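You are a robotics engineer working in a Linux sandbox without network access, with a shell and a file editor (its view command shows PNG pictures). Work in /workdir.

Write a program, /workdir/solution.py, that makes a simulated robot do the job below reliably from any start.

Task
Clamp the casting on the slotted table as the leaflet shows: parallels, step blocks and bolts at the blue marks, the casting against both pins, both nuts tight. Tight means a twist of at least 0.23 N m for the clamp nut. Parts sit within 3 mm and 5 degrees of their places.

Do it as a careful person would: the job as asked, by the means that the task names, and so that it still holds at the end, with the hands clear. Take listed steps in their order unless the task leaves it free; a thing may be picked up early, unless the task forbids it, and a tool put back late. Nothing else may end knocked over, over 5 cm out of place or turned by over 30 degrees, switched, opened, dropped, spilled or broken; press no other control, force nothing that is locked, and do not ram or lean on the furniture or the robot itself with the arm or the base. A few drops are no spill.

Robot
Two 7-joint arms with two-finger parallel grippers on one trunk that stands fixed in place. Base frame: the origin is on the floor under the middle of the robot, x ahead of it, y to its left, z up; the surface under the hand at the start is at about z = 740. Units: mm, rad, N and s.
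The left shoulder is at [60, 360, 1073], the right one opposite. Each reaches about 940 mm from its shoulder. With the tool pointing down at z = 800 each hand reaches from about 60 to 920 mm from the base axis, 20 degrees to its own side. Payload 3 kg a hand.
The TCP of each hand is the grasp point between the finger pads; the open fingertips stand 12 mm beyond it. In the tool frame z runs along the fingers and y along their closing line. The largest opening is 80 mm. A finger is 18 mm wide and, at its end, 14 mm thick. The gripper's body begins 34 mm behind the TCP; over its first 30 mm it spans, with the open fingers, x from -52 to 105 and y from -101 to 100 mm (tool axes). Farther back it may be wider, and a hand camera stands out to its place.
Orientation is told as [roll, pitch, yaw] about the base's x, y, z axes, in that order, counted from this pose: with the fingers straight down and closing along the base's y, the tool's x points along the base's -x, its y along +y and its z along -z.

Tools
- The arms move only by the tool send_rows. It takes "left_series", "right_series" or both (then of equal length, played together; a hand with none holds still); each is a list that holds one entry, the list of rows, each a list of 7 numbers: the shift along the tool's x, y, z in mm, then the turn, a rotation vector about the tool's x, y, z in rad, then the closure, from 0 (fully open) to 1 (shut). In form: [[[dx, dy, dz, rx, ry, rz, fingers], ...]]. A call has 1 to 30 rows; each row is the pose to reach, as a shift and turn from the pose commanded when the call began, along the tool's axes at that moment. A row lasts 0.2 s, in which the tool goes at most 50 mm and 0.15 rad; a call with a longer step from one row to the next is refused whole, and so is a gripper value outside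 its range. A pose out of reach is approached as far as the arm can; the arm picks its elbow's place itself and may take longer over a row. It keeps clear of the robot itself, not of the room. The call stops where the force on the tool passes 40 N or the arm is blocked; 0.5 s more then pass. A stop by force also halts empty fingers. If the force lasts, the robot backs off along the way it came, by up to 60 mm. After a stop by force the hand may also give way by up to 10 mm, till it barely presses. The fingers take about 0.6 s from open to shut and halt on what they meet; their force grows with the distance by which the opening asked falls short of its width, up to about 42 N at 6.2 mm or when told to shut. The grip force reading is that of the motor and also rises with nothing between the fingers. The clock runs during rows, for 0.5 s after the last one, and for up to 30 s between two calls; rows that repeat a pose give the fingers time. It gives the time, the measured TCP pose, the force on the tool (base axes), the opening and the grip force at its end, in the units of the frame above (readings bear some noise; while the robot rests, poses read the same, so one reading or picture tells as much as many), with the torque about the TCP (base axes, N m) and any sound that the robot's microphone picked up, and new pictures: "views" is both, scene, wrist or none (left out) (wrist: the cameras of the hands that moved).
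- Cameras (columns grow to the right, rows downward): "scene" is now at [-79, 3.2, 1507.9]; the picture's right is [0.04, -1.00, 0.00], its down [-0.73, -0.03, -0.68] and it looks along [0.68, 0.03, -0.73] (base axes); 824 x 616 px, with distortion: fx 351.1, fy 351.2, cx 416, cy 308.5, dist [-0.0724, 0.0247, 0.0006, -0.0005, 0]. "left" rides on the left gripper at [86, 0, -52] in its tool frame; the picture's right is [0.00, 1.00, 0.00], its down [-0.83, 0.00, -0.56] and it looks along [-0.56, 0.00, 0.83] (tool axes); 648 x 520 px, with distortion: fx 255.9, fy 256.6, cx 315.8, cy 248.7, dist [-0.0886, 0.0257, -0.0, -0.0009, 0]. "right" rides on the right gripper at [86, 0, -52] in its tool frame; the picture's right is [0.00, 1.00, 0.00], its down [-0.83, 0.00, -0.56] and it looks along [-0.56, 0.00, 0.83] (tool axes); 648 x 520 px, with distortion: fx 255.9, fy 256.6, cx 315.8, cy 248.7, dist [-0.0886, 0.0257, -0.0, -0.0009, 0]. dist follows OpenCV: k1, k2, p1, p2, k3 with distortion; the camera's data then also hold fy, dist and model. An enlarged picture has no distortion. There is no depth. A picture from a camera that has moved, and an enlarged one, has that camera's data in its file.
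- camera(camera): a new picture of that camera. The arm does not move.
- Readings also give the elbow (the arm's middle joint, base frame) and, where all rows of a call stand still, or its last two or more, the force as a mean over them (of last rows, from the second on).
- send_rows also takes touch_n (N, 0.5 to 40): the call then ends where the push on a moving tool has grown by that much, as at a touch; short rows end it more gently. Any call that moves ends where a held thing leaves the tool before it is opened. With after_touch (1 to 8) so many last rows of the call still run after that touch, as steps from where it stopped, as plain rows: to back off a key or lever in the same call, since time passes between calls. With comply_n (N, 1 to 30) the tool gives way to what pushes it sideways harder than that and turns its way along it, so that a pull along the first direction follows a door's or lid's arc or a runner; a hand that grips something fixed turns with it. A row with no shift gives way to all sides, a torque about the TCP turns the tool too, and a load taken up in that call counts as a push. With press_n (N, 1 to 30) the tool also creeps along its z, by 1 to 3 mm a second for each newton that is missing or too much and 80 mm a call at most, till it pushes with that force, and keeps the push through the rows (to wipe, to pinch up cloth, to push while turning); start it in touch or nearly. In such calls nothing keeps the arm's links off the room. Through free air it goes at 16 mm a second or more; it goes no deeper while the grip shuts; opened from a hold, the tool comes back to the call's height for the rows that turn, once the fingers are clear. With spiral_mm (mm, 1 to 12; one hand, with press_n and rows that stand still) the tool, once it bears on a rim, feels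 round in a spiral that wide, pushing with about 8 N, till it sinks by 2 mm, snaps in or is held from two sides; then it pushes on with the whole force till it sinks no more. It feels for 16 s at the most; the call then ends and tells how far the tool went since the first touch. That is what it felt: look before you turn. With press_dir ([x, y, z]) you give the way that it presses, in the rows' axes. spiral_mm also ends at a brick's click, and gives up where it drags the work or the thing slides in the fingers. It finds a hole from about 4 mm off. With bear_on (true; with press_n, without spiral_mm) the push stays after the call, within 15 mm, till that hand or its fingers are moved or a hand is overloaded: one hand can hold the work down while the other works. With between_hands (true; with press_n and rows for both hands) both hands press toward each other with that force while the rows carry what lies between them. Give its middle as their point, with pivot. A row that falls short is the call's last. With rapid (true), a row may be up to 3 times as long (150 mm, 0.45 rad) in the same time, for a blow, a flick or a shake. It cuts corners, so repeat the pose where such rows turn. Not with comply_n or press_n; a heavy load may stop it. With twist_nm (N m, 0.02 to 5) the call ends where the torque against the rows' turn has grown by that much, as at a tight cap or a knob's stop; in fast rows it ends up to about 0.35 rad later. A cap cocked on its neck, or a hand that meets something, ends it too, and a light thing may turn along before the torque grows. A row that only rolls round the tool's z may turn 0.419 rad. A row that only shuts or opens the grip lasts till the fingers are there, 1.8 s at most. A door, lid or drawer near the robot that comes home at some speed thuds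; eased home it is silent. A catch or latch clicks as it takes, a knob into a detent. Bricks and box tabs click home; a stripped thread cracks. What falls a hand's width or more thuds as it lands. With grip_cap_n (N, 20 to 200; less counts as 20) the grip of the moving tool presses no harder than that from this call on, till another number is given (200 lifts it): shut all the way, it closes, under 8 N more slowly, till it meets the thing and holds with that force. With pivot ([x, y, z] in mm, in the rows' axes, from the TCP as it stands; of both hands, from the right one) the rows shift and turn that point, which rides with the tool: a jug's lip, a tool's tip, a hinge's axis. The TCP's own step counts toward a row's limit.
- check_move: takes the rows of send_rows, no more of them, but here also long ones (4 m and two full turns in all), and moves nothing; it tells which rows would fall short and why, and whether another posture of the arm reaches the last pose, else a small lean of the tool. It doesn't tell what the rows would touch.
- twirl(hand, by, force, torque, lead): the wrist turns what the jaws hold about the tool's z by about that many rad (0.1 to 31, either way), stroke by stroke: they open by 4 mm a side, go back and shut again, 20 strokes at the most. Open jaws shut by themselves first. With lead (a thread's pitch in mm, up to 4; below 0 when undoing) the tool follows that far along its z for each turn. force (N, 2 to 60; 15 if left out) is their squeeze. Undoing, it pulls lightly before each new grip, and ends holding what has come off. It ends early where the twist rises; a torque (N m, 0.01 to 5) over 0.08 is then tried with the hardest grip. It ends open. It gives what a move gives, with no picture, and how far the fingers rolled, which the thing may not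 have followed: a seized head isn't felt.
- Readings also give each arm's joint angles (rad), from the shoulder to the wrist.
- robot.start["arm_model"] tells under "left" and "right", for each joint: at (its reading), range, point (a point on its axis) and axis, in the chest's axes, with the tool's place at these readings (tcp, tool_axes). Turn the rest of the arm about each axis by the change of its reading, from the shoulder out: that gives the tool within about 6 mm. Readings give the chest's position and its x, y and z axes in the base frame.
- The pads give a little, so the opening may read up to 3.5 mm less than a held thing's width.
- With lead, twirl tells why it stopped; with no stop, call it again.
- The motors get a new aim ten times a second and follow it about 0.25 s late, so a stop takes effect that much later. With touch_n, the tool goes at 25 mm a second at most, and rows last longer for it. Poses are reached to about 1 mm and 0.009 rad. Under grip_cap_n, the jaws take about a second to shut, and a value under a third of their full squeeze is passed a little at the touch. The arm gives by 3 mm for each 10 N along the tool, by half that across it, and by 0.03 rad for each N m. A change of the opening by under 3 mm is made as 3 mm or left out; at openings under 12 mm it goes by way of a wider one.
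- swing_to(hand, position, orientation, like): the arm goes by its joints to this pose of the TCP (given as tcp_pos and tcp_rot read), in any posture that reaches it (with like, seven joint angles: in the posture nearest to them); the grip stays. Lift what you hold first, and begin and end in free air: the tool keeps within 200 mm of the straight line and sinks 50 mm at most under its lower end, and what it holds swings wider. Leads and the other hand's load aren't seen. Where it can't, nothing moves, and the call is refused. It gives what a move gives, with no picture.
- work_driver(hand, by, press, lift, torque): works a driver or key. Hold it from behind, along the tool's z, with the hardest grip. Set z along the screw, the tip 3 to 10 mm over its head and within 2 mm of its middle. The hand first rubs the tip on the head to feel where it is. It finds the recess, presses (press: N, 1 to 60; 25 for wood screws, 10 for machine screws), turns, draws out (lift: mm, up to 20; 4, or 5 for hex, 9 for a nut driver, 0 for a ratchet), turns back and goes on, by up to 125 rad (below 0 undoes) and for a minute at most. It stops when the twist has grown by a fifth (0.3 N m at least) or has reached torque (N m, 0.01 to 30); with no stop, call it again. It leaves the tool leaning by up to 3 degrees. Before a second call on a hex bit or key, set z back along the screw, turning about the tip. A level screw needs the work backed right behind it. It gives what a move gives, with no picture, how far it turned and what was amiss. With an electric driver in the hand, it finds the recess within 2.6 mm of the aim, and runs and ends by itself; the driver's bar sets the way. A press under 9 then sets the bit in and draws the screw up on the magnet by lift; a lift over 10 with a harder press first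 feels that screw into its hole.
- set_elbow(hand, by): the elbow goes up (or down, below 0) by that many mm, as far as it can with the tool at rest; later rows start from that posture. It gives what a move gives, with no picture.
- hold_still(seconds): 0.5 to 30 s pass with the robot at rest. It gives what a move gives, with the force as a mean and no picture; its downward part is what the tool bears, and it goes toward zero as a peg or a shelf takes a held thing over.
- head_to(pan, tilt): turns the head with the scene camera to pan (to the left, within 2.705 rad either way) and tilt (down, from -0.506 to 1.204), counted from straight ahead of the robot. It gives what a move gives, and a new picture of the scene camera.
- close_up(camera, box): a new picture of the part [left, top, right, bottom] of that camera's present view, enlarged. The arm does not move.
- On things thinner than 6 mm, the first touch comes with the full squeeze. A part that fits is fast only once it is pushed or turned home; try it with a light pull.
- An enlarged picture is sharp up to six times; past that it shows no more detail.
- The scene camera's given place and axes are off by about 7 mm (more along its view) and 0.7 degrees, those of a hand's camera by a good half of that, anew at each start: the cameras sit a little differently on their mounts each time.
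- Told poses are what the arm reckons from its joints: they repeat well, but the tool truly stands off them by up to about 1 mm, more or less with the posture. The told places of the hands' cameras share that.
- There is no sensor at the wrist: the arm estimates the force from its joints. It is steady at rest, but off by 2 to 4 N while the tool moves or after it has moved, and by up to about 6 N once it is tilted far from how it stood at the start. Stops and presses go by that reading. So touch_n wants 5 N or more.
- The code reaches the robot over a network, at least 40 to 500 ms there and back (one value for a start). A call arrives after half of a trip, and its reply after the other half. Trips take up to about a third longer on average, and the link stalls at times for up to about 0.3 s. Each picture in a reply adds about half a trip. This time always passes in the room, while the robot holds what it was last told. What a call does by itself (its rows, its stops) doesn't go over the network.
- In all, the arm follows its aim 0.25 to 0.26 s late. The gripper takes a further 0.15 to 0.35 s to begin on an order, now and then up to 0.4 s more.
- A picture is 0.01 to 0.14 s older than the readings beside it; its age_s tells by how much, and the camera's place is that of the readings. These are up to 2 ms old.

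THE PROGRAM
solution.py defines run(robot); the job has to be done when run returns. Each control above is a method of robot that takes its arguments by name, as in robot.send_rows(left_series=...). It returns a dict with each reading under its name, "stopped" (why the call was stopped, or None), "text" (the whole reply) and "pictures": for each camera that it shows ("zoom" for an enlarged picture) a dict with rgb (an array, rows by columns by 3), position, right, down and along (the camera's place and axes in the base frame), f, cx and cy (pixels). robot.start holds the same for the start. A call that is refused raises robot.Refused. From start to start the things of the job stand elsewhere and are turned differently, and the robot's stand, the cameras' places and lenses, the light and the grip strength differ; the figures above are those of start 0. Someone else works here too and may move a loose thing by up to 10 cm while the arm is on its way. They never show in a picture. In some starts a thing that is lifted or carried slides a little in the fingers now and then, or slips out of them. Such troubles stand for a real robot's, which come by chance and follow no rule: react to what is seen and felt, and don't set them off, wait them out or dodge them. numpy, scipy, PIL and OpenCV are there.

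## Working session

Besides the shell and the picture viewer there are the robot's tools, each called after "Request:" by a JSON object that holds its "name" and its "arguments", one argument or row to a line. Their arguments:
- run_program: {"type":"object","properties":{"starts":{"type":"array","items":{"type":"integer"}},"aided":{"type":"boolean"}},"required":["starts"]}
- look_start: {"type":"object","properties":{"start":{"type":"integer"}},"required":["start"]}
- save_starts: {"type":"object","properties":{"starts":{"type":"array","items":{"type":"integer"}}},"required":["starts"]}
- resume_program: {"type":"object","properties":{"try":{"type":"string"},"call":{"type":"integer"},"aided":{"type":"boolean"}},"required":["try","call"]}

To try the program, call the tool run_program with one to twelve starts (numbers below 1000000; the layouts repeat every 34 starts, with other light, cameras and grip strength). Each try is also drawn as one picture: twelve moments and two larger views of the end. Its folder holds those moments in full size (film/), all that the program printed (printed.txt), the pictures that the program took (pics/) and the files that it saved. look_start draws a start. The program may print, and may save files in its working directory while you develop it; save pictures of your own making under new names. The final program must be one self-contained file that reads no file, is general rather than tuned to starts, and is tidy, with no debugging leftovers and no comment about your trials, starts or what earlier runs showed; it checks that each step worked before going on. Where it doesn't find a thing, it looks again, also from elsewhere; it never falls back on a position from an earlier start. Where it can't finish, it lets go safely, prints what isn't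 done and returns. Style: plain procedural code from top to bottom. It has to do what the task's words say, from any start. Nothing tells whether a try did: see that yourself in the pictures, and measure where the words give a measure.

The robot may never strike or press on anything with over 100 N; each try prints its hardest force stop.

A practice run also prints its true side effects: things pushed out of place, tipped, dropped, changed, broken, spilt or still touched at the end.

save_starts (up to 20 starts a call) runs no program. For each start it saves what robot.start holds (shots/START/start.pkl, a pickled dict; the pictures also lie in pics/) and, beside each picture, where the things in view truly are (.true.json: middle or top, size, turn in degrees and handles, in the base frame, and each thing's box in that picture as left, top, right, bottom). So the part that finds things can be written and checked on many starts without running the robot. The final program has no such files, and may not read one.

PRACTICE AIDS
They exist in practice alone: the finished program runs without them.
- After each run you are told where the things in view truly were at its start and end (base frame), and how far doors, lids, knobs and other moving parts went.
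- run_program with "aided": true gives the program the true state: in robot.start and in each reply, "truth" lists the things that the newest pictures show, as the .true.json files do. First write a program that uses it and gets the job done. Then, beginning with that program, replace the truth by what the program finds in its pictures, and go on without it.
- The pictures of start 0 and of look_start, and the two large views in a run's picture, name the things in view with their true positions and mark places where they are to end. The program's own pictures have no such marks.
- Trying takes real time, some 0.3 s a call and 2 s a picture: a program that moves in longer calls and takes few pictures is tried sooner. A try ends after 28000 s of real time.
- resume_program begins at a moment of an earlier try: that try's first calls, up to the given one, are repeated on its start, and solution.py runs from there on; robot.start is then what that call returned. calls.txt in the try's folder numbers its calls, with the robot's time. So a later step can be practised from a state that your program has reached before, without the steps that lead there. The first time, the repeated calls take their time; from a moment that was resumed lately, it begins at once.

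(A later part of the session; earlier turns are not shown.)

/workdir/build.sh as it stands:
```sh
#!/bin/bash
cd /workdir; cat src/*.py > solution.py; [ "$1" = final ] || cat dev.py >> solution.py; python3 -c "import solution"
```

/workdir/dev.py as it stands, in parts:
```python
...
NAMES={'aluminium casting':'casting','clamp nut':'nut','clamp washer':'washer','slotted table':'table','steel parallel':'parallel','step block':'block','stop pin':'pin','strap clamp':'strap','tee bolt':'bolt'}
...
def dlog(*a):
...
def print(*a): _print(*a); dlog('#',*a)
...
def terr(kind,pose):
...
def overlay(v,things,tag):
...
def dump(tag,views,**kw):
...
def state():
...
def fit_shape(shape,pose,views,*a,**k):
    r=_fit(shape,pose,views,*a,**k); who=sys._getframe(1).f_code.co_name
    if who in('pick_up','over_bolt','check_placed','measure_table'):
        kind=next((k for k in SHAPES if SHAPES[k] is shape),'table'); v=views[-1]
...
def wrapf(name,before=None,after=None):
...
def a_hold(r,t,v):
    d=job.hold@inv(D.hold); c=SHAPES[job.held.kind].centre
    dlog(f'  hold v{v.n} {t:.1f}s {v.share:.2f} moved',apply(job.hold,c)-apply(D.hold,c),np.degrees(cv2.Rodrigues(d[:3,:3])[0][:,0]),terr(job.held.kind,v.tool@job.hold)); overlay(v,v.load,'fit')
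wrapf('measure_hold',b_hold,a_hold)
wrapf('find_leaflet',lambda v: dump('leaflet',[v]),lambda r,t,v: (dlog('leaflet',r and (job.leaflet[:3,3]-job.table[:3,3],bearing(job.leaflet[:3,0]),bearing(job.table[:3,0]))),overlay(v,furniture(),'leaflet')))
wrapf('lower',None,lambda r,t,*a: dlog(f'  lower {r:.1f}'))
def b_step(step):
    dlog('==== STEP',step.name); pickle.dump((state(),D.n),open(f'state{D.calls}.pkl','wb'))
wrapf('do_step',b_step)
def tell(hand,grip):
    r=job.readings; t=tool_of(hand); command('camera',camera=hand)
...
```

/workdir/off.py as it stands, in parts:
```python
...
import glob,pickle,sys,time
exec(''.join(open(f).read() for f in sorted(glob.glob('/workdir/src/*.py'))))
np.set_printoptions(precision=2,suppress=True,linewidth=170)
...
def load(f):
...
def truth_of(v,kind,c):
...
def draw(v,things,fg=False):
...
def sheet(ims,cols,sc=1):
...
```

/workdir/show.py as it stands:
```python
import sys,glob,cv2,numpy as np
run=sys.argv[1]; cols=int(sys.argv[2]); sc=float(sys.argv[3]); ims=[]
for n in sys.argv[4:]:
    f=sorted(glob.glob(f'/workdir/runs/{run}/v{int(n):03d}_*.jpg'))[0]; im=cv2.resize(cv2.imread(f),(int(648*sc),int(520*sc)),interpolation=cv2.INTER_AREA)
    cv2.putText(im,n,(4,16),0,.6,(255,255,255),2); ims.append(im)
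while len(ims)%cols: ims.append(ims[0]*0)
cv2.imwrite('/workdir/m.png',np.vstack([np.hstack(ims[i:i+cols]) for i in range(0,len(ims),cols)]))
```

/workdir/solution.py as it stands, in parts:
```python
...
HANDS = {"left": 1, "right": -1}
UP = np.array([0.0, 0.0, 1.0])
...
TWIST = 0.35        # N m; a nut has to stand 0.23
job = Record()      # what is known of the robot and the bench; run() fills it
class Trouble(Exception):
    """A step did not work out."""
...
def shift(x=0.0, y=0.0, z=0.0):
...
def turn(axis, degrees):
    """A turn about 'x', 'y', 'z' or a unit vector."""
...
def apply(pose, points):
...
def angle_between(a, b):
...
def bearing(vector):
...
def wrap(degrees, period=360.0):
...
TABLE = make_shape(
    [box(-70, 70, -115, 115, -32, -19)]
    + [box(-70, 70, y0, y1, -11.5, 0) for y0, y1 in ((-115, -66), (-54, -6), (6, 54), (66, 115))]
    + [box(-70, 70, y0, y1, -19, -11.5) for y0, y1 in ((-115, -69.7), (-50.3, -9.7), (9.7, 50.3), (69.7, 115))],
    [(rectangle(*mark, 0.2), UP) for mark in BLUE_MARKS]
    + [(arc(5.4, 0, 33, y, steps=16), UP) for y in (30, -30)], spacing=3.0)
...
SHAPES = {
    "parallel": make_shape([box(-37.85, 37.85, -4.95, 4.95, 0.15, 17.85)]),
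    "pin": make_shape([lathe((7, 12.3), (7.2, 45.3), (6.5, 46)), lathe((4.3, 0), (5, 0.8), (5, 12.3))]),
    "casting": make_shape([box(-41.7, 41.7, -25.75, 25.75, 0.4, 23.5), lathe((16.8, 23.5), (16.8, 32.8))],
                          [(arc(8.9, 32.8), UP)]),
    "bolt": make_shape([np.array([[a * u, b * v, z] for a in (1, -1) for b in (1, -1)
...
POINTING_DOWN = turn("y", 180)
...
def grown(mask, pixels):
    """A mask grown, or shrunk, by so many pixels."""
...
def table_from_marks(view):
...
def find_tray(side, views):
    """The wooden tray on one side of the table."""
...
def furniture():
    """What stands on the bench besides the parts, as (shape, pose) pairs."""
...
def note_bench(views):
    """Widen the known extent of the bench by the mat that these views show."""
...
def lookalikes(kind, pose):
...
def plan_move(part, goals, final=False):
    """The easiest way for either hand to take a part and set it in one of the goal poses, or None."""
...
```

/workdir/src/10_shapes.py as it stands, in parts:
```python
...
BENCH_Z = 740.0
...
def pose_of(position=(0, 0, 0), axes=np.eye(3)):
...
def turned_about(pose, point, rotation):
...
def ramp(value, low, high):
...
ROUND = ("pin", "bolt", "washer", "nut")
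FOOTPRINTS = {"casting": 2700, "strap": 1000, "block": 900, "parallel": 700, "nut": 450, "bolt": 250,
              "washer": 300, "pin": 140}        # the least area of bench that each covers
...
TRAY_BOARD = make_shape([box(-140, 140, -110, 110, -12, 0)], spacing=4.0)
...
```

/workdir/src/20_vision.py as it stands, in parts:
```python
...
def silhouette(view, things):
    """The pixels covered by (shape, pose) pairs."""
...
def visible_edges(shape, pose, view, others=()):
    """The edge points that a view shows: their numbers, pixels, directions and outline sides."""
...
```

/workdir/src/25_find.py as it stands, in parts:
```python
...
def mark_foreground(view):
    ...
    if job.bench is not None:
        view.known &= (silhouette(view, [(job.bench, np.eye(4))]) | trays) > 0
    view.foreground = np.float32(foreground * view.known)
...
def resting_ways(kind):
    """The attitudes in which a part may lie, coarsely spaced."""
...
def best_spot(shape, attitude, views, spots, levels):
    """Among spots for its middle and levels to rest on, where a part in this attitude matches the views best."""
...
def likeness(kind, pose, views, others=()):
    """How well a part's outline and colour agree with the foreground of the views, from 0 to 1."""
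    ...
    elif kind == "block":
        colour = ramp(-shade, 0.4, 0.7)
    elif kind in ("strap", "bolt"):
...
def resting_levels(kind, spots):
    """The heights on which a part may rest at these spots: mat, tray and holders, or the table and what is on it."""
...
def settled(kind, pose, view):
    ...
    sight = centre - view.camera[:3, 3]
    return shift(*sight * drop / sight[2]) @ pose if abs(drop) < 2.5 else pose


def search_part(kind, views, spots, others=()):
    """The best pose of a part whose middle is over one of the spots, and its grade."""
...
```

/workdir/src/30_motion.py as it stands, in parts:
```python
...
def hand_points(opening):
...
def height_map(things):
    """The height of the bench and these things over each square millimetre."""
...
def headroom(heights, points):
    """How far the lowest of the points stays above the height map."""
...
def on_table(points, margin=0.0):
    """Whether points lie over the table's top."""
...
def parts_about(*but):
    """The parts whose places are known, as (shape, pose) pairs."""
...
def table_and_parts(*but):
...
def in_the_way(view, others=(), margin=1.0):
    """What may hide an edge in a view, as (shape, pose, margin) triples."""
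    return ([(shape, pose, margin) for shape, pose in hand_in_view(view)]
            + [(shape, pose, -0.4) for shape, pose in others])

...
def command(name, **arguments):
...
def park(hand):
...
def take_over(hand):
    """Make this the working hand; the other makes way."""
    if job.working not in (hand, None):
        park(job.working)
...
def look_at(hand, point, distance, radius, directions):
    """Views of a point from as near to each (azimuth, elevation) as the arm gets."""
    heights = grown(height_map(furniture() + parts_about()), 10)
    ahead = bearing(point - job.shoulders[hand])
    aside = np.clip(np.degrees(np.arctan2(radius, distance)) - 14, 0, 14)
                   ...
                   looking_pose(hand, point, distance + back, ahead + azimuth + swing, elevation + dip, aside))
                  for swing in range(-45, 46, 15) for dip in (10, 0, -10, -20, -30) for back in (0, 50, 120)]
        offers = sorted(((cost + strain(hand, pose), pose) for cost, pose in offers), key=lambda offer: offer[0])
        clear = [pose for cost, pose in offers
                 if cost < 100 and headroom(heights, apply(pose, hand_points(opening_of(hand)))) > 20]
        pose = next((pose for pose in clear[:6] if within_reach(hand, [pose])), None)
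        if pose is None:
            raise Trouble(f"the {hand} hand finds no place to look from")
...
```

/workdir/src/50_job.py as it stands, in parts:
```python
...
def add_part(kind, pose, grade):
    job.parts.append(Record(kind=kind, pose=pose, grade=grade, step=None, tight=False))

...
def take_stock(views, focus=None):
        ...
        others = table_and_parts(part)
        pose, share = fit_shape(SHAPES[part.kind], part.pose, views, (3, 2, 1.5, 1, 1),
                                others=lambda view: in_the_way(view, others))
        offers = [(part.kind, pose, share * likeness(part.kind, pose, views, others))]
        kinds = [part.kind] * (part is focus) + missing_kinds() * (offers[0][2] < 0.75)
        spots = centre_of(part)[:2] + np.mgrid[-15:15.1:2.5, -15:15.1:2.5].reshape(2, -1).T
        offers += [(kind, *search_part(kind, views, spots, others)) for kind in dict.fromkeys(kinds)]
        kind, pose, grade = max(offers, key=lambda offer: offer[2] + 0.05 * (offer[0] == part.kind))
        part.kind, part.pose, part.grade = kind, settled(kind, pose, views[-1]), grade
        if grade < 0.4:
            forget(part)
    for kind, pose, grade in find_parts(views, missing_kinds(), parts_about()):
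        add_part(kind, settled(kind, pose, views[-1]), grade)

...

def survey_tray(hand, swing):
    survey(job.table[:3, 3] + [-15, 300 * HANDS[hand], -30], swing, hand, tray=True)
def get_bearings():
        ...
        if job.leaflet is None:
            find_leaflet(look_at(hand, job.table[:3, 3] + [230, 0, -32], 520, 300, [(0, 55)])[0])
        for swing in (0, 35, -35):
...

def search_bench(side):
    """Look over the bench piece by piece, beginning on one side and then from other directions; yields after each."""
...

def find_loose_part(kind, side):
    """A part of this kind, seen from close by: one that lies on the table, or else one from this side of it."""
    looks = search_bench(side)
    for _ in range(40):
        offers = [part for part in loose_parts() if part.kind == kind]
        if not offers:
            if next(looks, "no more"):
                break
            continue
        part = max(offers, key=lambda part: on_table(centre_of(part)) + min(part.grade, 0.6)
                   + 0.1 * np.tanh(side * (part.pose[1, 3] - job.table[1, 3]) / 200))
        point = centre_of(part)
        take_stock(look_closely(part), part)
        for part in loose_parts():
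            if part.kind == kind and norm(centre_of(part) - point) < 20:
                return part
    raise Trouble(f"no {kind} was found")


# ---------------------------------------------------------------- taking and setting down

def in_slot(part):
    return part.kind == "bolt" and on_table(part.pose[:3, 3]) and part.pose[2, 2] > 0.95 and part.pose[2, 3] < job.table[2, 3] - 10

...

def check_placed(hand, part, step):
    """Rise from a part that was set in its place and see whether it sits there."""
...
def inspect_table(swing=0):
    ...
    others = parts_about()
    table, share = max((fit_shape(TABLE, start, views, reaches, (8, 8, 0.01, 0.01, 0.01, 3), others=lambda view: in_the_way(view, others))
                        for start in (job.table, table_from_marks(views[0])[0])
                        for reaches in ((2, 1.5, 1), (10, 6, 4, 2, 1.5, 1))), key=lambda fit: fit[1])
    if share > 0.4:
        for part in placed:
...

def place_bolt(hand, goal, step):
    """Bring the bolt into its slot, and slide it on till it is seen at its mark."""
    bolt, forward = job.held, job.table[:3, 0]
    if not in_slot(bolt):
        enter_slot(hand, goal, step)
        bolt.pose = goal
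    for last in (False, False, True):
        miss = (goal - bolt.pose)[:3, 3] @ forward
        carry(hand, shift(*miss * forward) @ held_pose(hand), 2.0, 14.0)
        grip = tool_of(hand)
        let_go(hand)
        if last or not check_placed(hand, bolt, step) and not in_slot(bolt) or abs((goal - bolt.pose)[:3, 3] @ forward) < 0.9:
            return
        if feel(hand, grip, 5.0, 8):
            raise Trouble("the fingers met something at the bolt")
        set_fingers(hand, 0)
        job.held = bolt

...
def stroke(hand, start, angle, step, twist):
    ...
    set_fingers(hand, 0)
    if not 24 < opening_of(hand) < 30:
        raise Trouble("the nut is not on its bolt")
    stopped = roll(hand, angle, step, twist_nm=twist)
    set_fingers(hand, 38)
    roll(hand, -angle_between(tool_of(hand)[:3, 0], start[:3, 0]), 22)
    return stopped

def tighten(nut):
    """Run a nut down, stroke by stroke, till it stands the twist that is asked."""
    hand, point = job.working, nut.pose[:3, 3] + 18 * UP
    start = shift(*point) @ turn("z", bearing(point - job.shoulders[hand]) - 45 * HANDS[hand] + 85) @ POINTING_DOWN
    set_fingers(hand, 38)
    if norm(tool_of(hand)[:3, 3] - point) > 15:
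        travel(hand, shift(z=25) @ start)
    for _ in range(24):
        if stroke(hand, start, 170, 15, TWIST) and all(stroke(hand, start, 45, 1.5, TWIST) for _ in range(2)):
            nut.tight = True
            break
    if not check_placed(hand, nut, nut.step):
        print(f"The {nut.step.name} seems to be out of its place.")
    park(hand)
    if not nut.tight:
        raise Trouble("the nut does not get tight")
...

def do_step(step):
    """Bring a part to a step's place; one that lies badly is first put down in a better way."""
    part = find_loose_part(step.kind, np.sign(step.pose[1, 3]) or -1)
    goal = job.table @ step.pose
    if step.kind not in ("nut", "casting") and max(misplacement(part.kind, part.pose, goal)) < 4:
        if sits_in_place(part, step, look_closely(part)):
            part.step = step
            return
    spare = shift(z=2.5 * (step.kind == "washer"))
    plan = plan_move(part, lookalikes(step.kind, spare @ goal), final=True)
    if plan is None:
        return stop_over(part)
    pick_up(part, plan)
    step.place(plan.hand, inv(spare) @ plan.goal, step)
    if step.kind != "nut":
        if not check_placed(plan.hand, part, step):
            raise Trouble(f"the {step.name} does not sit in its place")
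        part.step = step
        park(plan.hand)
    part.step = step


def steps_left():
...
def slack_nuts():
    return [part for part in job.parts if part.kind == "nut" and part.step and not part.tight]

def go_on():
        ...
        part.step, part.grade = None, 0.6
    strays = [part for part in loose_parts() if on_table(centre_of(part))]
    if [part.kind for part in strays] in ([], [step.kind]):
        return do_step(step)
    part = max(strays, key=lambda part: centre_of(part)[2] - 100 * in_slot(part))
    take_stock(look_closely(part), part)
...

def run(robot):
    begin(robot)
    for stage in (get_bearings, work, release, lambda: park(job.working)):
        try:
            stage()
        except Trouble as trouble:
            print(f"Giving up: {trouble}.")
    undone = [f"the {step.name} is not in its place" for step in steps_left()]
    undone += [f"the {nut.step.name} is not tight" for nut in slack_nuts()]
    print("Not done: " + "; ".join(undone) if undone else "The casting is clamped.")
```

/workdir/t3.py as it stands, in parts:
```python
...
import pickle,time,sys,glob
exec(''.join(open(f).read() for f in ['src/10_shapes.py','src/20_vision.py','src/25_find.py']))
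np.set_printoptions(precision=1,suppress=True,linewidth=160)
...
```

```bash
cd /workdir && python3 - <<'E'
import re
J='src/50_job.py'
def sub(a,b,f=J):
    s=open(f).read(); assert s.count(a)==1,(f,a,s.count(a)); open(f,'w').write(s.replace(a,b))
def func(name,new,f=J):
    s=open(f).read(); m=re.search(r'^def '+name+r'\(.*?(?=^\n\n|\Z)',s,re.S|re.M); assert m,name
    open(f,'w').write(s[:m.start()]+new.strip('\n')+'\n'+s[m.end():] if new else s[:m.start()]+s[m.end()+2:])
sub("step=None, tight=False))","step=None, tight=None))")
func('survey','''
def survey(point, swing=0):
    """Take stock of a wide piece of the bench. Where a tray belongs, that is looked for first."""
    hand = nearer_hand(point)
    views = look_at(hand, point, 440, 260, [(swing - 15 * HANDS[hand], 82), (swing + 20 * HANDS[hand], 58)])
    note_bench(views)
    if norm(point - beside_table(0, 300 * HANDS[hand])) > 60 or find_tray(hand, views):
        take_stock(views)
''')
func('survey_tray','''
def beside_table(x, y):
    return job.table[:3, 3] + [x - 15, y, -30]
''')
sub("job.table[:3, 3] + [230, 0, -32], 520","beside_table(245, 0), 520")
sub("                survey_tray(hand, swing)","                survey(beside_table(0, 300 * HANDS[hand]), swing)")
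func('search_bench','')
func('find_loose_part','''
def find_loose_part(kind, side):
    """A part of this kind, seen from close by: one that lies on the table, or else one from this side of it."""
    places = ((0, 300), (-85, 0), (0, -300), (0, 0), (130, 0), (0, 550), (0, -550), (-200, 250), (-200, -250))
    looks = [(x, y * side, swing) for swing in (0, 50, -50) for x, y in places]
    for _ in range(40):
        offers = [part for part in loose_parts() if part.kind == kind]
        if offers:
            part = max(offers, key=lambda part: on_table(centre_of(part)) + min(part.grade, 0.6)
                       + 0.1 * np.tanh(side * (part.pose[1, 3] - job.table[1, 3]) / 200))
            point = centre_of(part)
            take_stock(look_closely(part), part)
            for part in loose_parts():
                if part.kind == kind and norm(centre_of(part) - point) < 20:
                    return part
        elif looks:
            x, y, swing = looks.pop(0)
            if x or y:
                survey(beside_table(x, y), swing)
            else:
                inspect_table(swing)
    raise Trouble(f"no {kind} was found")
''')
func('check_placed','''
def check_placed(hand, part, step, grip):
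    """Rise from the grip in which a part was let go, and see whether it sits in its place."""
    move(hand, shift(z=45) @ grip, 12.0)
    return sits_in_place(part, step, [picture_of(hand, centre_of(part), 60)])
''')
sub('''    table, share = max((fit_shape(TABLE, start, views, reaches, (8, 8, 0.01, 0.01, 0.01, 3), others=lambda view: in_the_way(view, others))
                        for start in (job.table, table_from_marks(views[0])[0])
                        for reaches in ((2, 1.5, 1), (10, 6, 4, 2, 1.5, 1))), key=lambda fit: fit[1])
''','''    fits = [fit_shape(TABLE, start, views, reaches, (8, 8, 0.01, 0.01, 0.01, 3), others=lambda view: in_the_way(view, others))
            for start in (job.table, table_from_marks(views[0])[0]) if start is not None
            for reaches in ((2, 1.5, 1), (10, 6, 4, 2, 1.5, 1))]
    table, share = max(fits, key=lambda fit: fit[1])
''')
func('place_bolt','''
def place_bolt(hand, goal, step):
    """Slide the bolt to its mark; if it is then seen a little off, take it again and slide it on."""
    bolt, forward = job.held, job.table[:3, 0]
    if in_slot(bolt):
        carry(hand, shift(*forward * ((goal - bolt.pose)[:3, 3] @ forward)) @ held_pose(hand), 3.0, 14.0)
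    else:
        enter_slot(hand, goal, step)
    grip = tool_of(hand)
    let_go(hand)
    check_placed(hand, bolt, step, grip)
    miss = (goal - bolt.pose)[:3, 3] @ forward
    if 0.9 < abs(miss) < 5 and not feel(hand, grip, 5.0, 8):
        set_fingers(hand, 0)
        feel(hand, shift(*miss * forward) @ tool_of(hand), 0.5, 14)
        set_fingers(hand, 18)
''')
sub('''    if not 24 < opening_of(hand) < 30:
        raise Trouble("the nut is not on its bolt")
''','''    if not 24 < opening_of(hand) < 30:
        set_fingers(hand, 38)
        forget(slack_nuts()[0])
        raise Trouble("the nut is not on its bolt")
''')
func('tighten','''
def tighten(nut):
    """Run a nut down, stroke by stroke, till it stands the twist that is asked."""
    hand, point = job.working, nut.pose[:3, 3] + 18 * UP
    start = shift(*point) @ turn("z", bearing(point - job.shoulders[hand]) - 45 * HANDS[hand] + 85) @ POINTING_DOWN
    set_fingers(hand, 38)
    if norm(tool_of(hand)[:3, 3] - point) > 15:
        travel(hand, shift(z=25) @ start)
    tight = any(stroke(hand, start, 170, 15, TWIST) and all(stroke(hand, start, 45, 1.5, TWIST) for _ in range(2))
                for _ in range(20))
    if not check_placed(hand, nut, nut.step, start) and not tight:
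        nut.step = None
        raise Trouble("the nut does not go down its bolt")
    nut.tight = tight
''')
func('do_step','''
def do_step(step):
    """Bring a part to a step's place; one that lies badly is first put down in a better way."""
    park(job.working)
    part = find_loose_part(step.kind, np.sign(step.pose[1, 3]) or -1)
    goal = job.table @ step.pose
    distance, angle = misplacement(part.kind, part.pose, goal)
    if step.kind == "nut" and distance < 9 and angle < 4:
        part.step, part.pose = step, goal
    elif step.kind != "casting" and distance < 4 and angle < 5 and sits_in_place(part, step, look_closely(part)):
        part.step = step
    else:
        spare = shift(z=2.5 * (step.kind == "washer"))
        plan = plan_move(part, lookalikes(step.kind, spare @ goal), final=True)
        if plan is None:
            return stop_over(part)
        pick_up(part, plan)
        step.place(plan.hand, inv(spare) @ plan.goal, step)
        if step.kind != "nut" and not check_placed(plan.hand, part, step, part.pose @ inv(job.hold)):
            raise Trouble(f"the {step.name} does not sit in its place")
        part.step = step
''')
sub("part.step and not part.tight]","part.step and part.tight is None]")
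sub('''    strays = [part for part in loose_parts() if on_table(centre_of(part))]''','''    strays = [part for part in loose_parts() if on_table(centre_of(part)) and not in_slot(part)]''')
sub("centre_of(part)[2] - 100 * in_slot(part))","centre_of(part)[2])")
func('run','''
def run(robot):
    begin(robot)
    try:
        get_bearings()
        work()
    except Trouble as trouble:
        print(f"Giving up: {trouble}.")
    try:
        release()
        park(job.working)
    except Trouble as trouble:
        print(f"The hand is not clear: {trouble}.")
    undone = [f"the {step.name} is not in its place" for step in steps_left()]
    undone += [f"the {part.step.name} may not be tight" for part in job.parts
               if part.kind == "nut" and part.step and not part.tight]
    print("Not done: " + "; ".join(undone) + "." if undone else "The casting is clamped.")
''')
M='src/30_motion.py'
sub("if job.working not in (hand, None):","if job.working != hand:",M)
sub("for swing in range(-45, 46, 15) for dip in (10, 0, -10, -20, -30) for back in (0, 50, 120)]","for swing in range(-75, 76, 15) for dip in (10, 0, -10, -20, -30) for back in (0, 50, 120, 220)]",M)
sub('''        clear = [pose for cost, pose in offers
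                 if cost < 100 and headroom(heights, apply(pose, hand_points(opening_of(hand)))) > 20]
        pose = next((pose for pose in clear[:6] if within_reach(hand, [pose])), None)
''','''        clear = [pose for cost, pose in offers if cost < 100 and headroom(heights, apply(pose, points)) > 20]
        pose = next((pose for pose in clear[:5] + clear[5::8] if within_reach(hand, [pose])), None)
''',M)
sub('''    heights = grown(height_map(furniture() + parts_about()), 10)
''','''    heights, points = grown(height_map(furniture() + parts_about()), 10), hand_points(opening_of(hand))
''',M)

D='dev.py'
sub("if who in('pick_up','over_bolt','check_placed','measure_table'):","if who in('pick_up','over_bolt','measure_table'):",D)
sub("{v.share:.2f} moved","{r:.2f} moved",D)
sub("dlog('leaflet',r and (","dlog('leaflet',(",D)
sub('''def b_step(step):
    dlog('==== STEP',step.name); pickle.dump((state(),D.n),open(f'state{D.calls}.pkl','wb'))
''','''def b_step(step): dlog('==== STEP',step.name); D.step=step
def b_sits(part,step,views,slack=0): dump('sits',views,part=next(i for i,p in enumerate(job.parts) if p is part),step=step.name)
def a_sits(r,t,part,step,views,slack=0):
    g=job.table@step.pose; tt=[u for u in D.truth if u['name']=='slotted table']; o=[u for u in D.truth if NAMES.get(u['name'])==part.kind]; tr=''
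    if tt and o:
        T=shift(*np.array(tt[0]['centre'])+[0,0,16])@turn('z',bearing(job.table[:3,0])+wrap(tt[0]['yaw']-bearing(job.table[:3,0]),90)); m=min(o,key=lambda u:norm(centre_of(part)-u['centre']))
        tr=f"true {apply(inv(T),m['centre'])-apply(step.pose,SHAPES[part.kind].centre)} {wrap(m['yaw']-tt[0]['yaw'],90):.0f} tilt {m['tilt']}"
    dlog(f'  sits v{views[0].n} {step.name} {r} {D.share:.2f}',apply(inv(job.table),centre_of(part))-apply(step.pose,SHAPES[part.kind].centre),f'{misplacement(part.kind,part.pose,g)[1]:.1f}',tr)
    for v in views: overlay(v,[(SHAPES[part.kind],part.pose)],f'sits')
wrapf('sits_in_place',b_sits,a_sits)
wrapf('inspect_table',lambda *a: dlog('== inspect'))
wrapf('survey',lambda p,*a: dlog('== survey',p,*a))
wrapf('find_on_table',lambda kind,views: dump('table_'+kind,views,kind=kind),lambda r,t,kind,views: (dlog(f'  on table {kind} {t:.0f}s',r and (f'{r[1]:.2f}',terr(kind,r[0]))),r and [overlay(v,[(SHAPES[kind],r[0])],'table') for v in views]))
def a_roll(r,t,hand,angle,step,**k):
    if k: D.rolled=angle_between(tool_of(hand)[:3,0],D.before[:3,0]); D.tq=job.readings[hand+'_wrist_torque'][2]; D.op=opening_of(hand),job.readings[hand+'_grip_force']
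wrapf('roll',lambda hand,*a,**k: setattr(D,'before',tool_of(hand)),a_roll)
def a_stroke(r,t,hand,start,angle,step,twist):
    D.start=start; D.strokes=getattr(D,'strokes',0)+1
    if D.truth and (r or angle<100 or D.strokes%4==0): command('camera',camera=hand); more=near(start[:3,3])
    else: more=[]
    dlog(f'  stroke {angle} twist {twist} {r} rolled {D.rolled:.0f} tq {D.tq} {D.op} off',tool_of(hand)[:3,3]-start[:3,3],*more)
wrapf('stroke',None,a_stroke)
def b_check(hand,part,step,grip):
    if part.kind=='nut' and os.path.exists('/workdir/probe'):
        for tw in (0.2,0.3,0.45,0.6,0.8): stroke(hand,D.start,45,1.5,tw)
wrapf('check_placed',b_check)
''',D)
s=open(D).read()
a=s.index('def tell(hand,grip)'); s=s[:a]+'''def near(grip):
    return [f"{NAMES[u['name']]}{apply(inv(job.table),u['centre'])}{wrap(u['yaw']-bearing(job.table[:3,0])+90,360 if 'nut' in u['name'] else 90):.0f}" for u in D.truth if norm((u['centre']-grip)[:2])<15 and 'washer' not in u['name']]
def fault(when):
    """faults.txt: start step-name when  -> the fingers open for a moment"""
    if not os.path.exists('/workdir/faults.txt') or not job.held: return
    for line in open('/workdir/faults.txt').read().splitlines():
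        st,name,w=line.split(',')
        if os.getcwd().endswith('start'+st) and name==D.step.name and w==when and line not in D.done:
            D.done.append(line); dlog('!!!! FAULT',line); set_fingers(job.working,opening_of(job.working)+12); set_fingers(job.working,0)
D.done=[]
wrapf('line_up',lambda *a: fault('line'))
wrapf('hover_over',lambda *a: fault('lift'))
wrapf('measure_hold',lambda *a: fault('hover'))
_run=run
def run(robot):
    try: _run(robot)
    except BaseException: dlog(traceback.format_exc()); raise
    finally: dlog('END',job.readings['time'],'cpu',time.process_time(),'MB',__import__('resource').getrusage(0).ru_maxrss//1024)
'''
s=s.replace("    if who in('pick_up'","    if who=='sits_in_place': D.share=max(r[1],D.share)\n    if who=='measure_table': D.share=0\n    if who in('pick_up'")
open(D,'w').write(s)
E
rm exp.py; python3 --version; ./build.sh && touch probe && python3 - <<'E'
# undefined-name check
import ast,builtins,sys
src=open('/workdir/solution.py').read(); t=ast.parse(src)
import solution
names={n.id for n in ast.walk(t) if isinstance(n,ast.Name) and isinstance(n.ctx,ast.Load)}
bound={n.id for n in ast.walk(t) if isinstance(n,ast.Name) and isinstance(n.ctx,ast.Store)}|{a.arg for n in ast.walk(t) if isinstance(n,ast.arguments) for a in n.args+n.kwonlyargs+[x for x in (n.vararg,n.kwarg) if x]}|{n.name for n in ast.walk(t) if isinstance(n,(ast.FunctionDef,ast.ExceptHandler,ast.ClassDef))}
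print(names-bound-set(dir(builtins))-set(dir(solution)))
E
```

```text
Python 3.13.15
set()
```

```bash
cd /workdir && cat > t12.py <<'E'
from off import *
E=[]
for f in sorted(sum([glob.glob(f'runs/{r}*/d*stock.pkl') for r in sys.argv[1:]],[])):
    d,V=load(f)
    if d['focus'] is None: continue
    if 'start14' in f and int(f[-13:-10])>100: continue
    p=job.parts[d['focus']]; t0=time.time(); n0=len(job.parts); k0=p.kind
    take_stock(V,p); c=centre_of(p); t=truth_of(V[-1],p.kind,c)
    if t is None: print(f,'no truth',p.kind,p.grade); continue
    e=c-t['centre']; E.append(np.r_[e,p.grade])
    if norm(e)>1.5 or p.grade<0.65 or len(job.parts)!=n0: print(f[5:16],f[-13:-10],k0,p.kind,round(p.grade,2),e.round(1),round(angle_between(p.pose[:3,2],UP)),t['tilt'],len(job.parts)-n0,round(time.time()-t0,1))
E=np.array(E); print(len(E),np.median(abs(E),0),np.percentile(abs(E),90,0))
E
timeout 550 python3 t12.py 017
```

```text
Traceback (most recent call last):
  File "/workdir/t12.py", line 8, in <module>
    take_stock(V,p); c=centre_of(p); t=truth_of(V[-1],p.kind,c)
    ~~~~~~~~~~^^^^^
  File "<string>", line 1261, in take_stock
TypeError: can't multiply sequence by non-int of type 'numpy.bool'
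```

```bash
cd /workdir && python3 - <<'E'
f='src/50_job.py'; s=open(f).read()
s=s.replace("kinds = [part.kind] * (part is focus) + missing_kinds() * (offers[0][2] < 0.75)","kinds = [part.kind] * (part is focus) + (missing_kinds() if offers[0][2] < 0.75 else [])")
open(f,'w').write(s)
E
timeout 550 python3 t12.py 017
```

```text
017_start14 021 parallel parallel 0.54 [-0.2  0.7  0.1] 90 90 0 0.7
017_start14 080 strap strap 0.7 [ 1.1  0.3 -2.5] 0 0 0 0.6
017_start14 085 strap strap 0.18 [2.3 5.9 0.5] 0 0 -1 0.5
017_start15 036 casting casting 0.86 [ 0.4  1.1 -8.8] 180 0 0 0.4
017_start15 059 block block 0.62 [-0.2  0.9  0. ] 0 0 0 0.4
017_start5/ 036 casting casting 0.62 [ 2.  -0.4 -2.4] 9 12 0 0.4
017_start8/ 037 parallel parallel 0.28 [-259.5  505.3  -29.6] 83 0 0 0.6
017_start8/ 039 parallel parallel 0.25 [-264.6  417.5   -9.3] 12 0 -1 0.6
017_start8/ 047 parallel parallel 0.17 [-359.  -123.4   -4.8] 114 0 -2 1.0
017_start8/ 065 pin pin 0.9 [-0.4  0.6  0.1] 0 0 1 1.1
017_start8/ 098 block block 0.46 [-0.2  0.2  0. ] 0 0 0 1.5
79 [0.41 0.48 0.3  0.81] [0.91 1.11 0.6  0.89]
```

```bash
cd /workdir && cat > t13.py <<'E'
from off import *
ims=[]
for a in sys.argv[1:]:
    r,n=a.split(':'); d,V=load(glob.glob(f'runs/{r}/d{int(n):03d}_stock.pkl')[0]); p=job.parts[d['focus']] if d['focus'] is not None else None
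    take_stock(V,p)
    if p: print(a,p.kind,p.grade,'likeness',likeness(p.kind,p.pose,V,table_and_parts(p)))
    ims+=[draw(v,[(SHAPES[q.kind],q.pose) for q in ([p] if p else job.parts)]) for v in V]
sheet(ims,4,.6)
E
python3 t13.py 017_start14:21 017_start8:98 017_start15:59 017_start14:80 017_start5:36 017_start8:37
```

```text
017_start14:21 parallel 0.54113339312747 likeness 0.99473804
017_start8:98 block 0.4645977454261137 likeness 0.54828525
017_start15:59 block 0.619792013511348 likeness 0.7458406
017_start14:80 strap 0.7035934430483397 likeness 0.9989862
017_start5:36 casting 0.618792035243356 likeness 0.9972623
017_start8:37 parallel 0.28494788912553337 likeness 0.9145185
```

View /workdir/m.png

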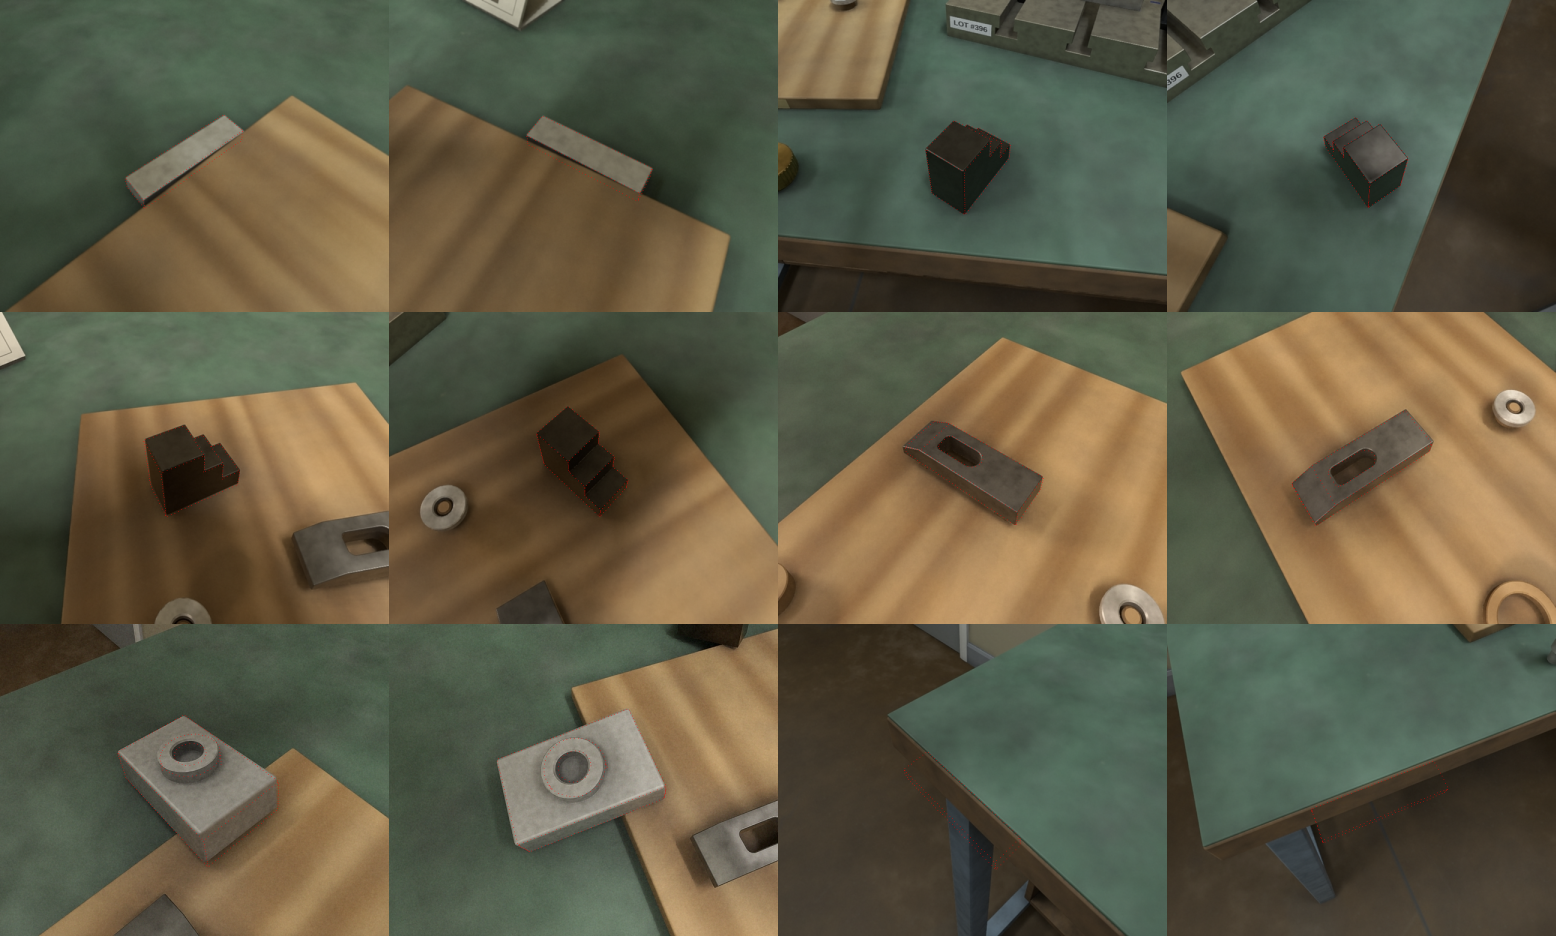

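```bash
cd /workdir && python3 - <<'E'
def sub(f,a,b):
    s=open(f).read(); assert s.count(a)==1,(f,a,s.count(a)); open(f,'w').write(s.replace(a,b))
sub('src/30_motion.py','''            + [(shape, pose, -0.4) for shape, pose in others])''','''            + [(TRAY_BOARD, pose, -2.5) for pose in job.trays.values()]
            + [(shape, pose, -0.4) for shape, pose in others])''')
F='src/25_find.py'
sub(F,"ramp(-shade, 0.4, 0.7)","ramp(-shade, 0.2, 0.5)")
sub(F,"if abs(drop) < 2.5 else","if abs(drop) < 3.5 else")
sub(F,"(silhouette(view, [(job.bench, np.eye(4))]) | trays) > 0","grown(silhouette(view, [(job.bench, np.eye(4))]) | trays, -2 - scale) > 0")
E
timeout 550 python3 t12.py 017; ./build.sh
```

```text
017_start14 021 parallel parallel 0.56 [-0.2  0.7  0.1] 90 90 0 0.6
017_start14 085 strap strap 0.18 [2.3 5.9 0.5] 0 0 -1 0.4
017_start15 036 casting casting 0.86 [  1.6   0.4 -11.7] 180 0 0 0.4
017_start15 059 block block 0.62 [-0.2  0.9  0. ] 0 0 0 0.4
017_start5/ 036 casting casting 0.61 [ 2.  -0.5 -2.5] 8 12 0 0.3
017_start8/ 037 parallel parallel 0.29 [-259.5  505.3  -29.6] 83 0 0 0.5
017_start8/ 039 parallel parallel 0.26 [-264.6  417.5   -9.3] 12 0 -1 0.5
017_start8/ 047 parallel parallel 0.17 [-359.  -123.4   -4.8] 114 0 -2 0.9
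017_start8/ 065 pin pin 0.9 [-0.4  0.6  0.1] 0 0 1 1.0
017_start8/ 098 block block 0.46 [-0.2  0.2  0. ] 0 0 0 1.4
79 [0.38 0.48 0.3  0.81] [0.91 1.09 0.6  0.89]
```

```bash
cd /workdir && python3 show.py 017_start15 3 0.8 35 36 37 38 39 40; python3 - <<'E'
from off import *
d,V=load('runs/017_start15/d036_stock.pkl'); print([t for t in V[-1].truth if 'casting' in t['name']])
p=job.parts[d['focus']]; print(centre_of(p), apply(p.pose,SHAPES['casting'].corners)[:,2].min())
d,V=load('runs/017_start15/d040_stock.pkl'); print([t for t in V[-1].truth if 'casting' in t['name']])
E
```

```text
[{'name': 'aluminium casting', 'centre': [741.0, 365.0, 768.0], 'size': [84.0, 52.0, 33.0], 'yaw': -92.0, 'tilt': 0, 'foot_top_z': [752.0, 785.0]}]
[740.08 365.03 760.09] 743.529930465065
[{'name': 'aluminium casting', 'centre': [503.0, 88.0, 782.0], 'size': [84.0, 52.0, 33.0], 'yaw': -30.0, 'tilt': 90, 'foot_top_z': [740.0, 824.0]}]
```

View /workdir/m.png

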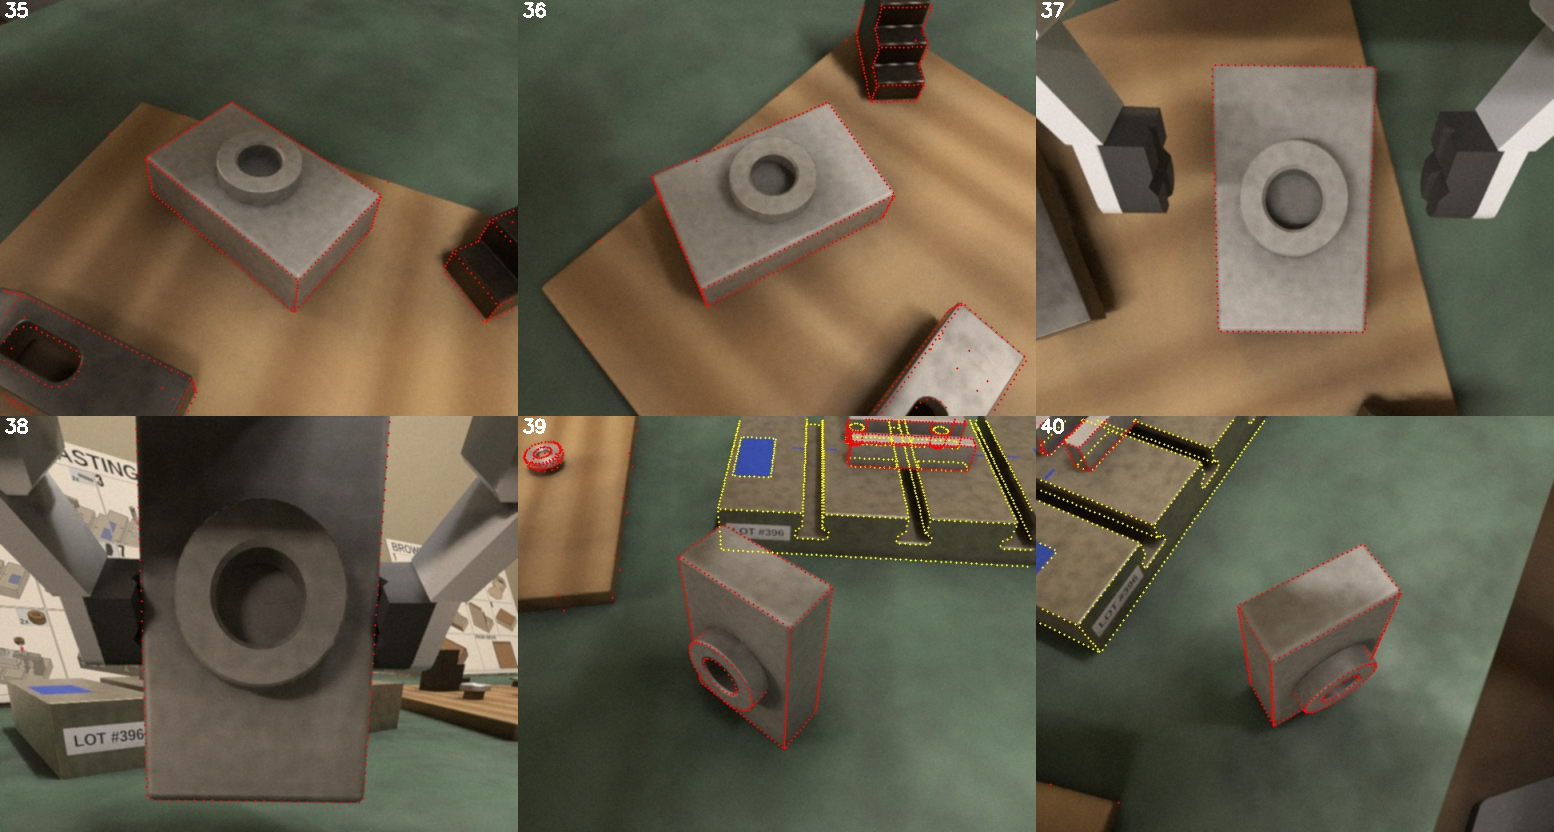

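```bash
cd /workdir && cat > ed.py <<'E'
import re
def sub(f,a,b):
    s=open(f).read(); assert s.count(a)==1,(f,a,s.count(a)); open(f,'w').write(s.replace(a,b))
def func(f,name,new):
    s=open(f).read(); m=re.search(r'^def '+name+r'\(.*?(?=^\n\n|\Z)',s,re.S|re.M); assert m,name
    open(f,'w').write(s[:m.start()]+new.strip('\n')+'\n'+s[m.end():] if new else s[:m.start()]+s[m.end()+2:])
S,V,F,M,P,J=['/workdir/src/'+n+'.py' for n in '10_shapes 20_vision 25_find 30_motion 40_plan 50_job'.split()]
D='/workdir/dev.py'
E
python3 - <<'E'
from ed import *
func(F,'search_part','''
def fit_part(kind, pose, views, others):
    """Fit a part from a first guess; gives its pose and a grade. It cannot lie sunk into the bench or a tray."""
    shape = SHAPES[kind]
    pose, share = fit_shape(shape, pose, views, (3, 2.5, 2, 1.5, 1), others=lambda view: in_the_way(view, others))
    corners = apply(pose, shape.corners)
    floor = np.full(len(corners), BENCH_Z)
    for tray in job.trays.values():
        floor[np.all(abs(apply(inv(tray), corners)[:, :2]) < (136, 106), 1)] = tray[2, 3]
    return pose, share * likeness(kind, pose, views, others) * (1 - ramp(np.max(floor - corners[:, 2]), 2.5, 6))


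def search_part(kind, views, spots, others, guesses=()):
    """The best pose of a part whose middle is over one of the spots, and its grade."""
    shape, levels, guesses = SHAPES[kind], resting_levels(kind, spots), list(guesses)
    trials = sorted((best_spot(shape, way, views, spots, levels) for way in resting_ways(kind)), key=lambda t: -t[0])
    nudges = [np.eye(4), turn("z", 6), turn("z", -6)]
    nudges += [turn("z", yaw) @ turn("x", 13) @ turn("z", -yaw) for yaw in range(0, 360, 60)]
    nearby = np.mgrid[-3:3.1:1.5, -3:3.1:1.5].reshape(2, -1).T
    for score, pose in trials[:4]:
        if score > max(0.2, 0.75 * trials[0][0]):
            middle, attitude = apply(pose, shape.centre), pose_of(axes=pose[:3, :3])
            foot = apply(pose, shape.corners)[:, 2].min()
            feet = sorted({*levels, *np.clip(foot + np.array([-8, -4, 4]), BENCH_Z, None)})
            guesses.append(max((best_spot(shape, nudge @ attitude, views, middle[:2] + nearby, feet) for nudge in nudges),
                               key=lambda t: t[0])[1])
    if not guesses:
        return trials[0][1], 0.0
    results = [fit_part(kind, guess, views, others) for guess in guesses]
    pose, grade = max(results, key=lambda result: result[1])
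    if grade < 0.4:
        return pose, grade
    if kind in WAISTS:
        results.append(fit_part(kind, pose @ turned_about(np.eye(4), WAISTS[kind] * UP, turn("x", 180)), views, others))
    # Of two poses that fit, the one that accounts for more edges is the likelier.
    return max(results, key=lambda result: (result[1] - 0.35) * sum(
        shape.lengths[visible_edges(shape, result[0], view)[0]].sum() for view in views))
''')
sub(S,'''FOOTPRINTS = {''','''WAISTS = {"casting": 12, "strap": 6.5, "nut": 9.5}      # turned over about this height, these look much the same
FOOTPRINTS = {''')
sub(J,'''        pose, share = fit_shape(SHAPES[part.kind], part.pose, views, (3, 2, 1.5, 1, 1),
                                others=lambda view: in_the_way(view, others))
        offers = [(part.kind, pose, share * likeness(part.kind, pose, views, others))]
        kinds = [part.kind] * (part is focus) + (missing_kinds() if offers[0][2] < 0.75 else [])
        spots = centre_of(part)[:2] + np.mgrid[-15:15.1:2.5, -15:15.1:2.5].reshape(2, -1).T
        offers += [(kind, *search_part(kind, views, spots, others)) for kind in dict.fromkeys(kinds)]
''','''        spots = centre_of(part)[:2] + np.mgrid[-15:15.1:2.5, -15:15.1:2.5].reshape(2, -1).T
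        if part is focus:
            offers = [(part.kind, *search_part(part.kind, views, spots, others, [part.pose]))]
        else:
            offers = [(part.kind, *fit_part(part.kind, part.pose, views, others))]
        if offers[0][2] < 0.75:
            offers += [(kind, *search_part(kind, views, spots, others)) for kind in dict.fromkeys(missing_kinds())]
''')
E
timeout 550 python3 t12.py 017 016 015; ./build.sh
```

```text
015_start0/ 041 bolt bolt 0.75 [ 0.   0.4 -0.5] 0 0 1 0.9
015_start0/ 081 washer washer 0.78 [-0.2  0.3  1.8] 6 0 0 0.4
015_start14 021 parallel parallel 0.57 [-0.2  0.6  0.1] 90 90 0 0.4
015_start5/ 031 pin pin 0.24 [240.7 -88.  -35.7] 90 0 -2 0.4
015_start5/ 070 strap strap 0.72 [ 0.5 -1.5  0.5] 0 0 0 0.6
016_start14 016 parallel parallel 0.52 [ 0.3 -0.3 -0. ] 0 0 0 0.3
017_start14 021 parallel parallel 0.56 [-0.2  0.7  0.1] 90 90 0 0.7
017_start14 085 strap strap 0.18 [2.3 5.9 0.5] 0 0 -1 0.4
017_start15 059 block block 0.62 [-0.2  0.9  0. ] 0 0 0 0.4
017_start8/ 016 parallel parallel 0.93 [-0.6  1.4 -0. ] 0 0 0 0.5
017_start8/ 037 parallel parallel 0.29 [-259.5  505.3  -29.6] 83 0 0 0.6
017_start8/ 039 parallel parallel 0.26 [-264.6  417.5   -9.3] 12 0 -1 0.6
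017_start8/ 047 parallel parallel 0.45 [-364.7 -132.1    5.3] 14 0 0 1.2
017_start8/ 065 pin pin 0.9 [-0.4  0.6  0.1] 0 0 1 1.1
017_start8/ 098 block block 0.46 [-0.2  0.2  0. ] 0 0 0 1.6
141 [0.3  0.42 0.3  0.82] [0.8  1.07 0.61 0.88]
```

```bash
cd /workdir && sed -i 's/for v in V\]$/for v in V]+[draw(v,[],True) for v in V]/' t13.py && python3 t13.py 017_start14:21 017_start8:98 017_start15:59 016_start14:16 017_start8:47
```

```text
017_start14:21 parallel 0.5567412368157902 likeness 0.99473804
017_start8:98 block 0.4636317594145057 likeness 0.5484453
017_start15:59 block 0.619792013511348 likeness 0.7458406
016_start14:16 parallel 0.5192571174183577 likeness 0.6204946
017_start8:47 parallel 0.44575563918723327 likeness 0.86190367
```

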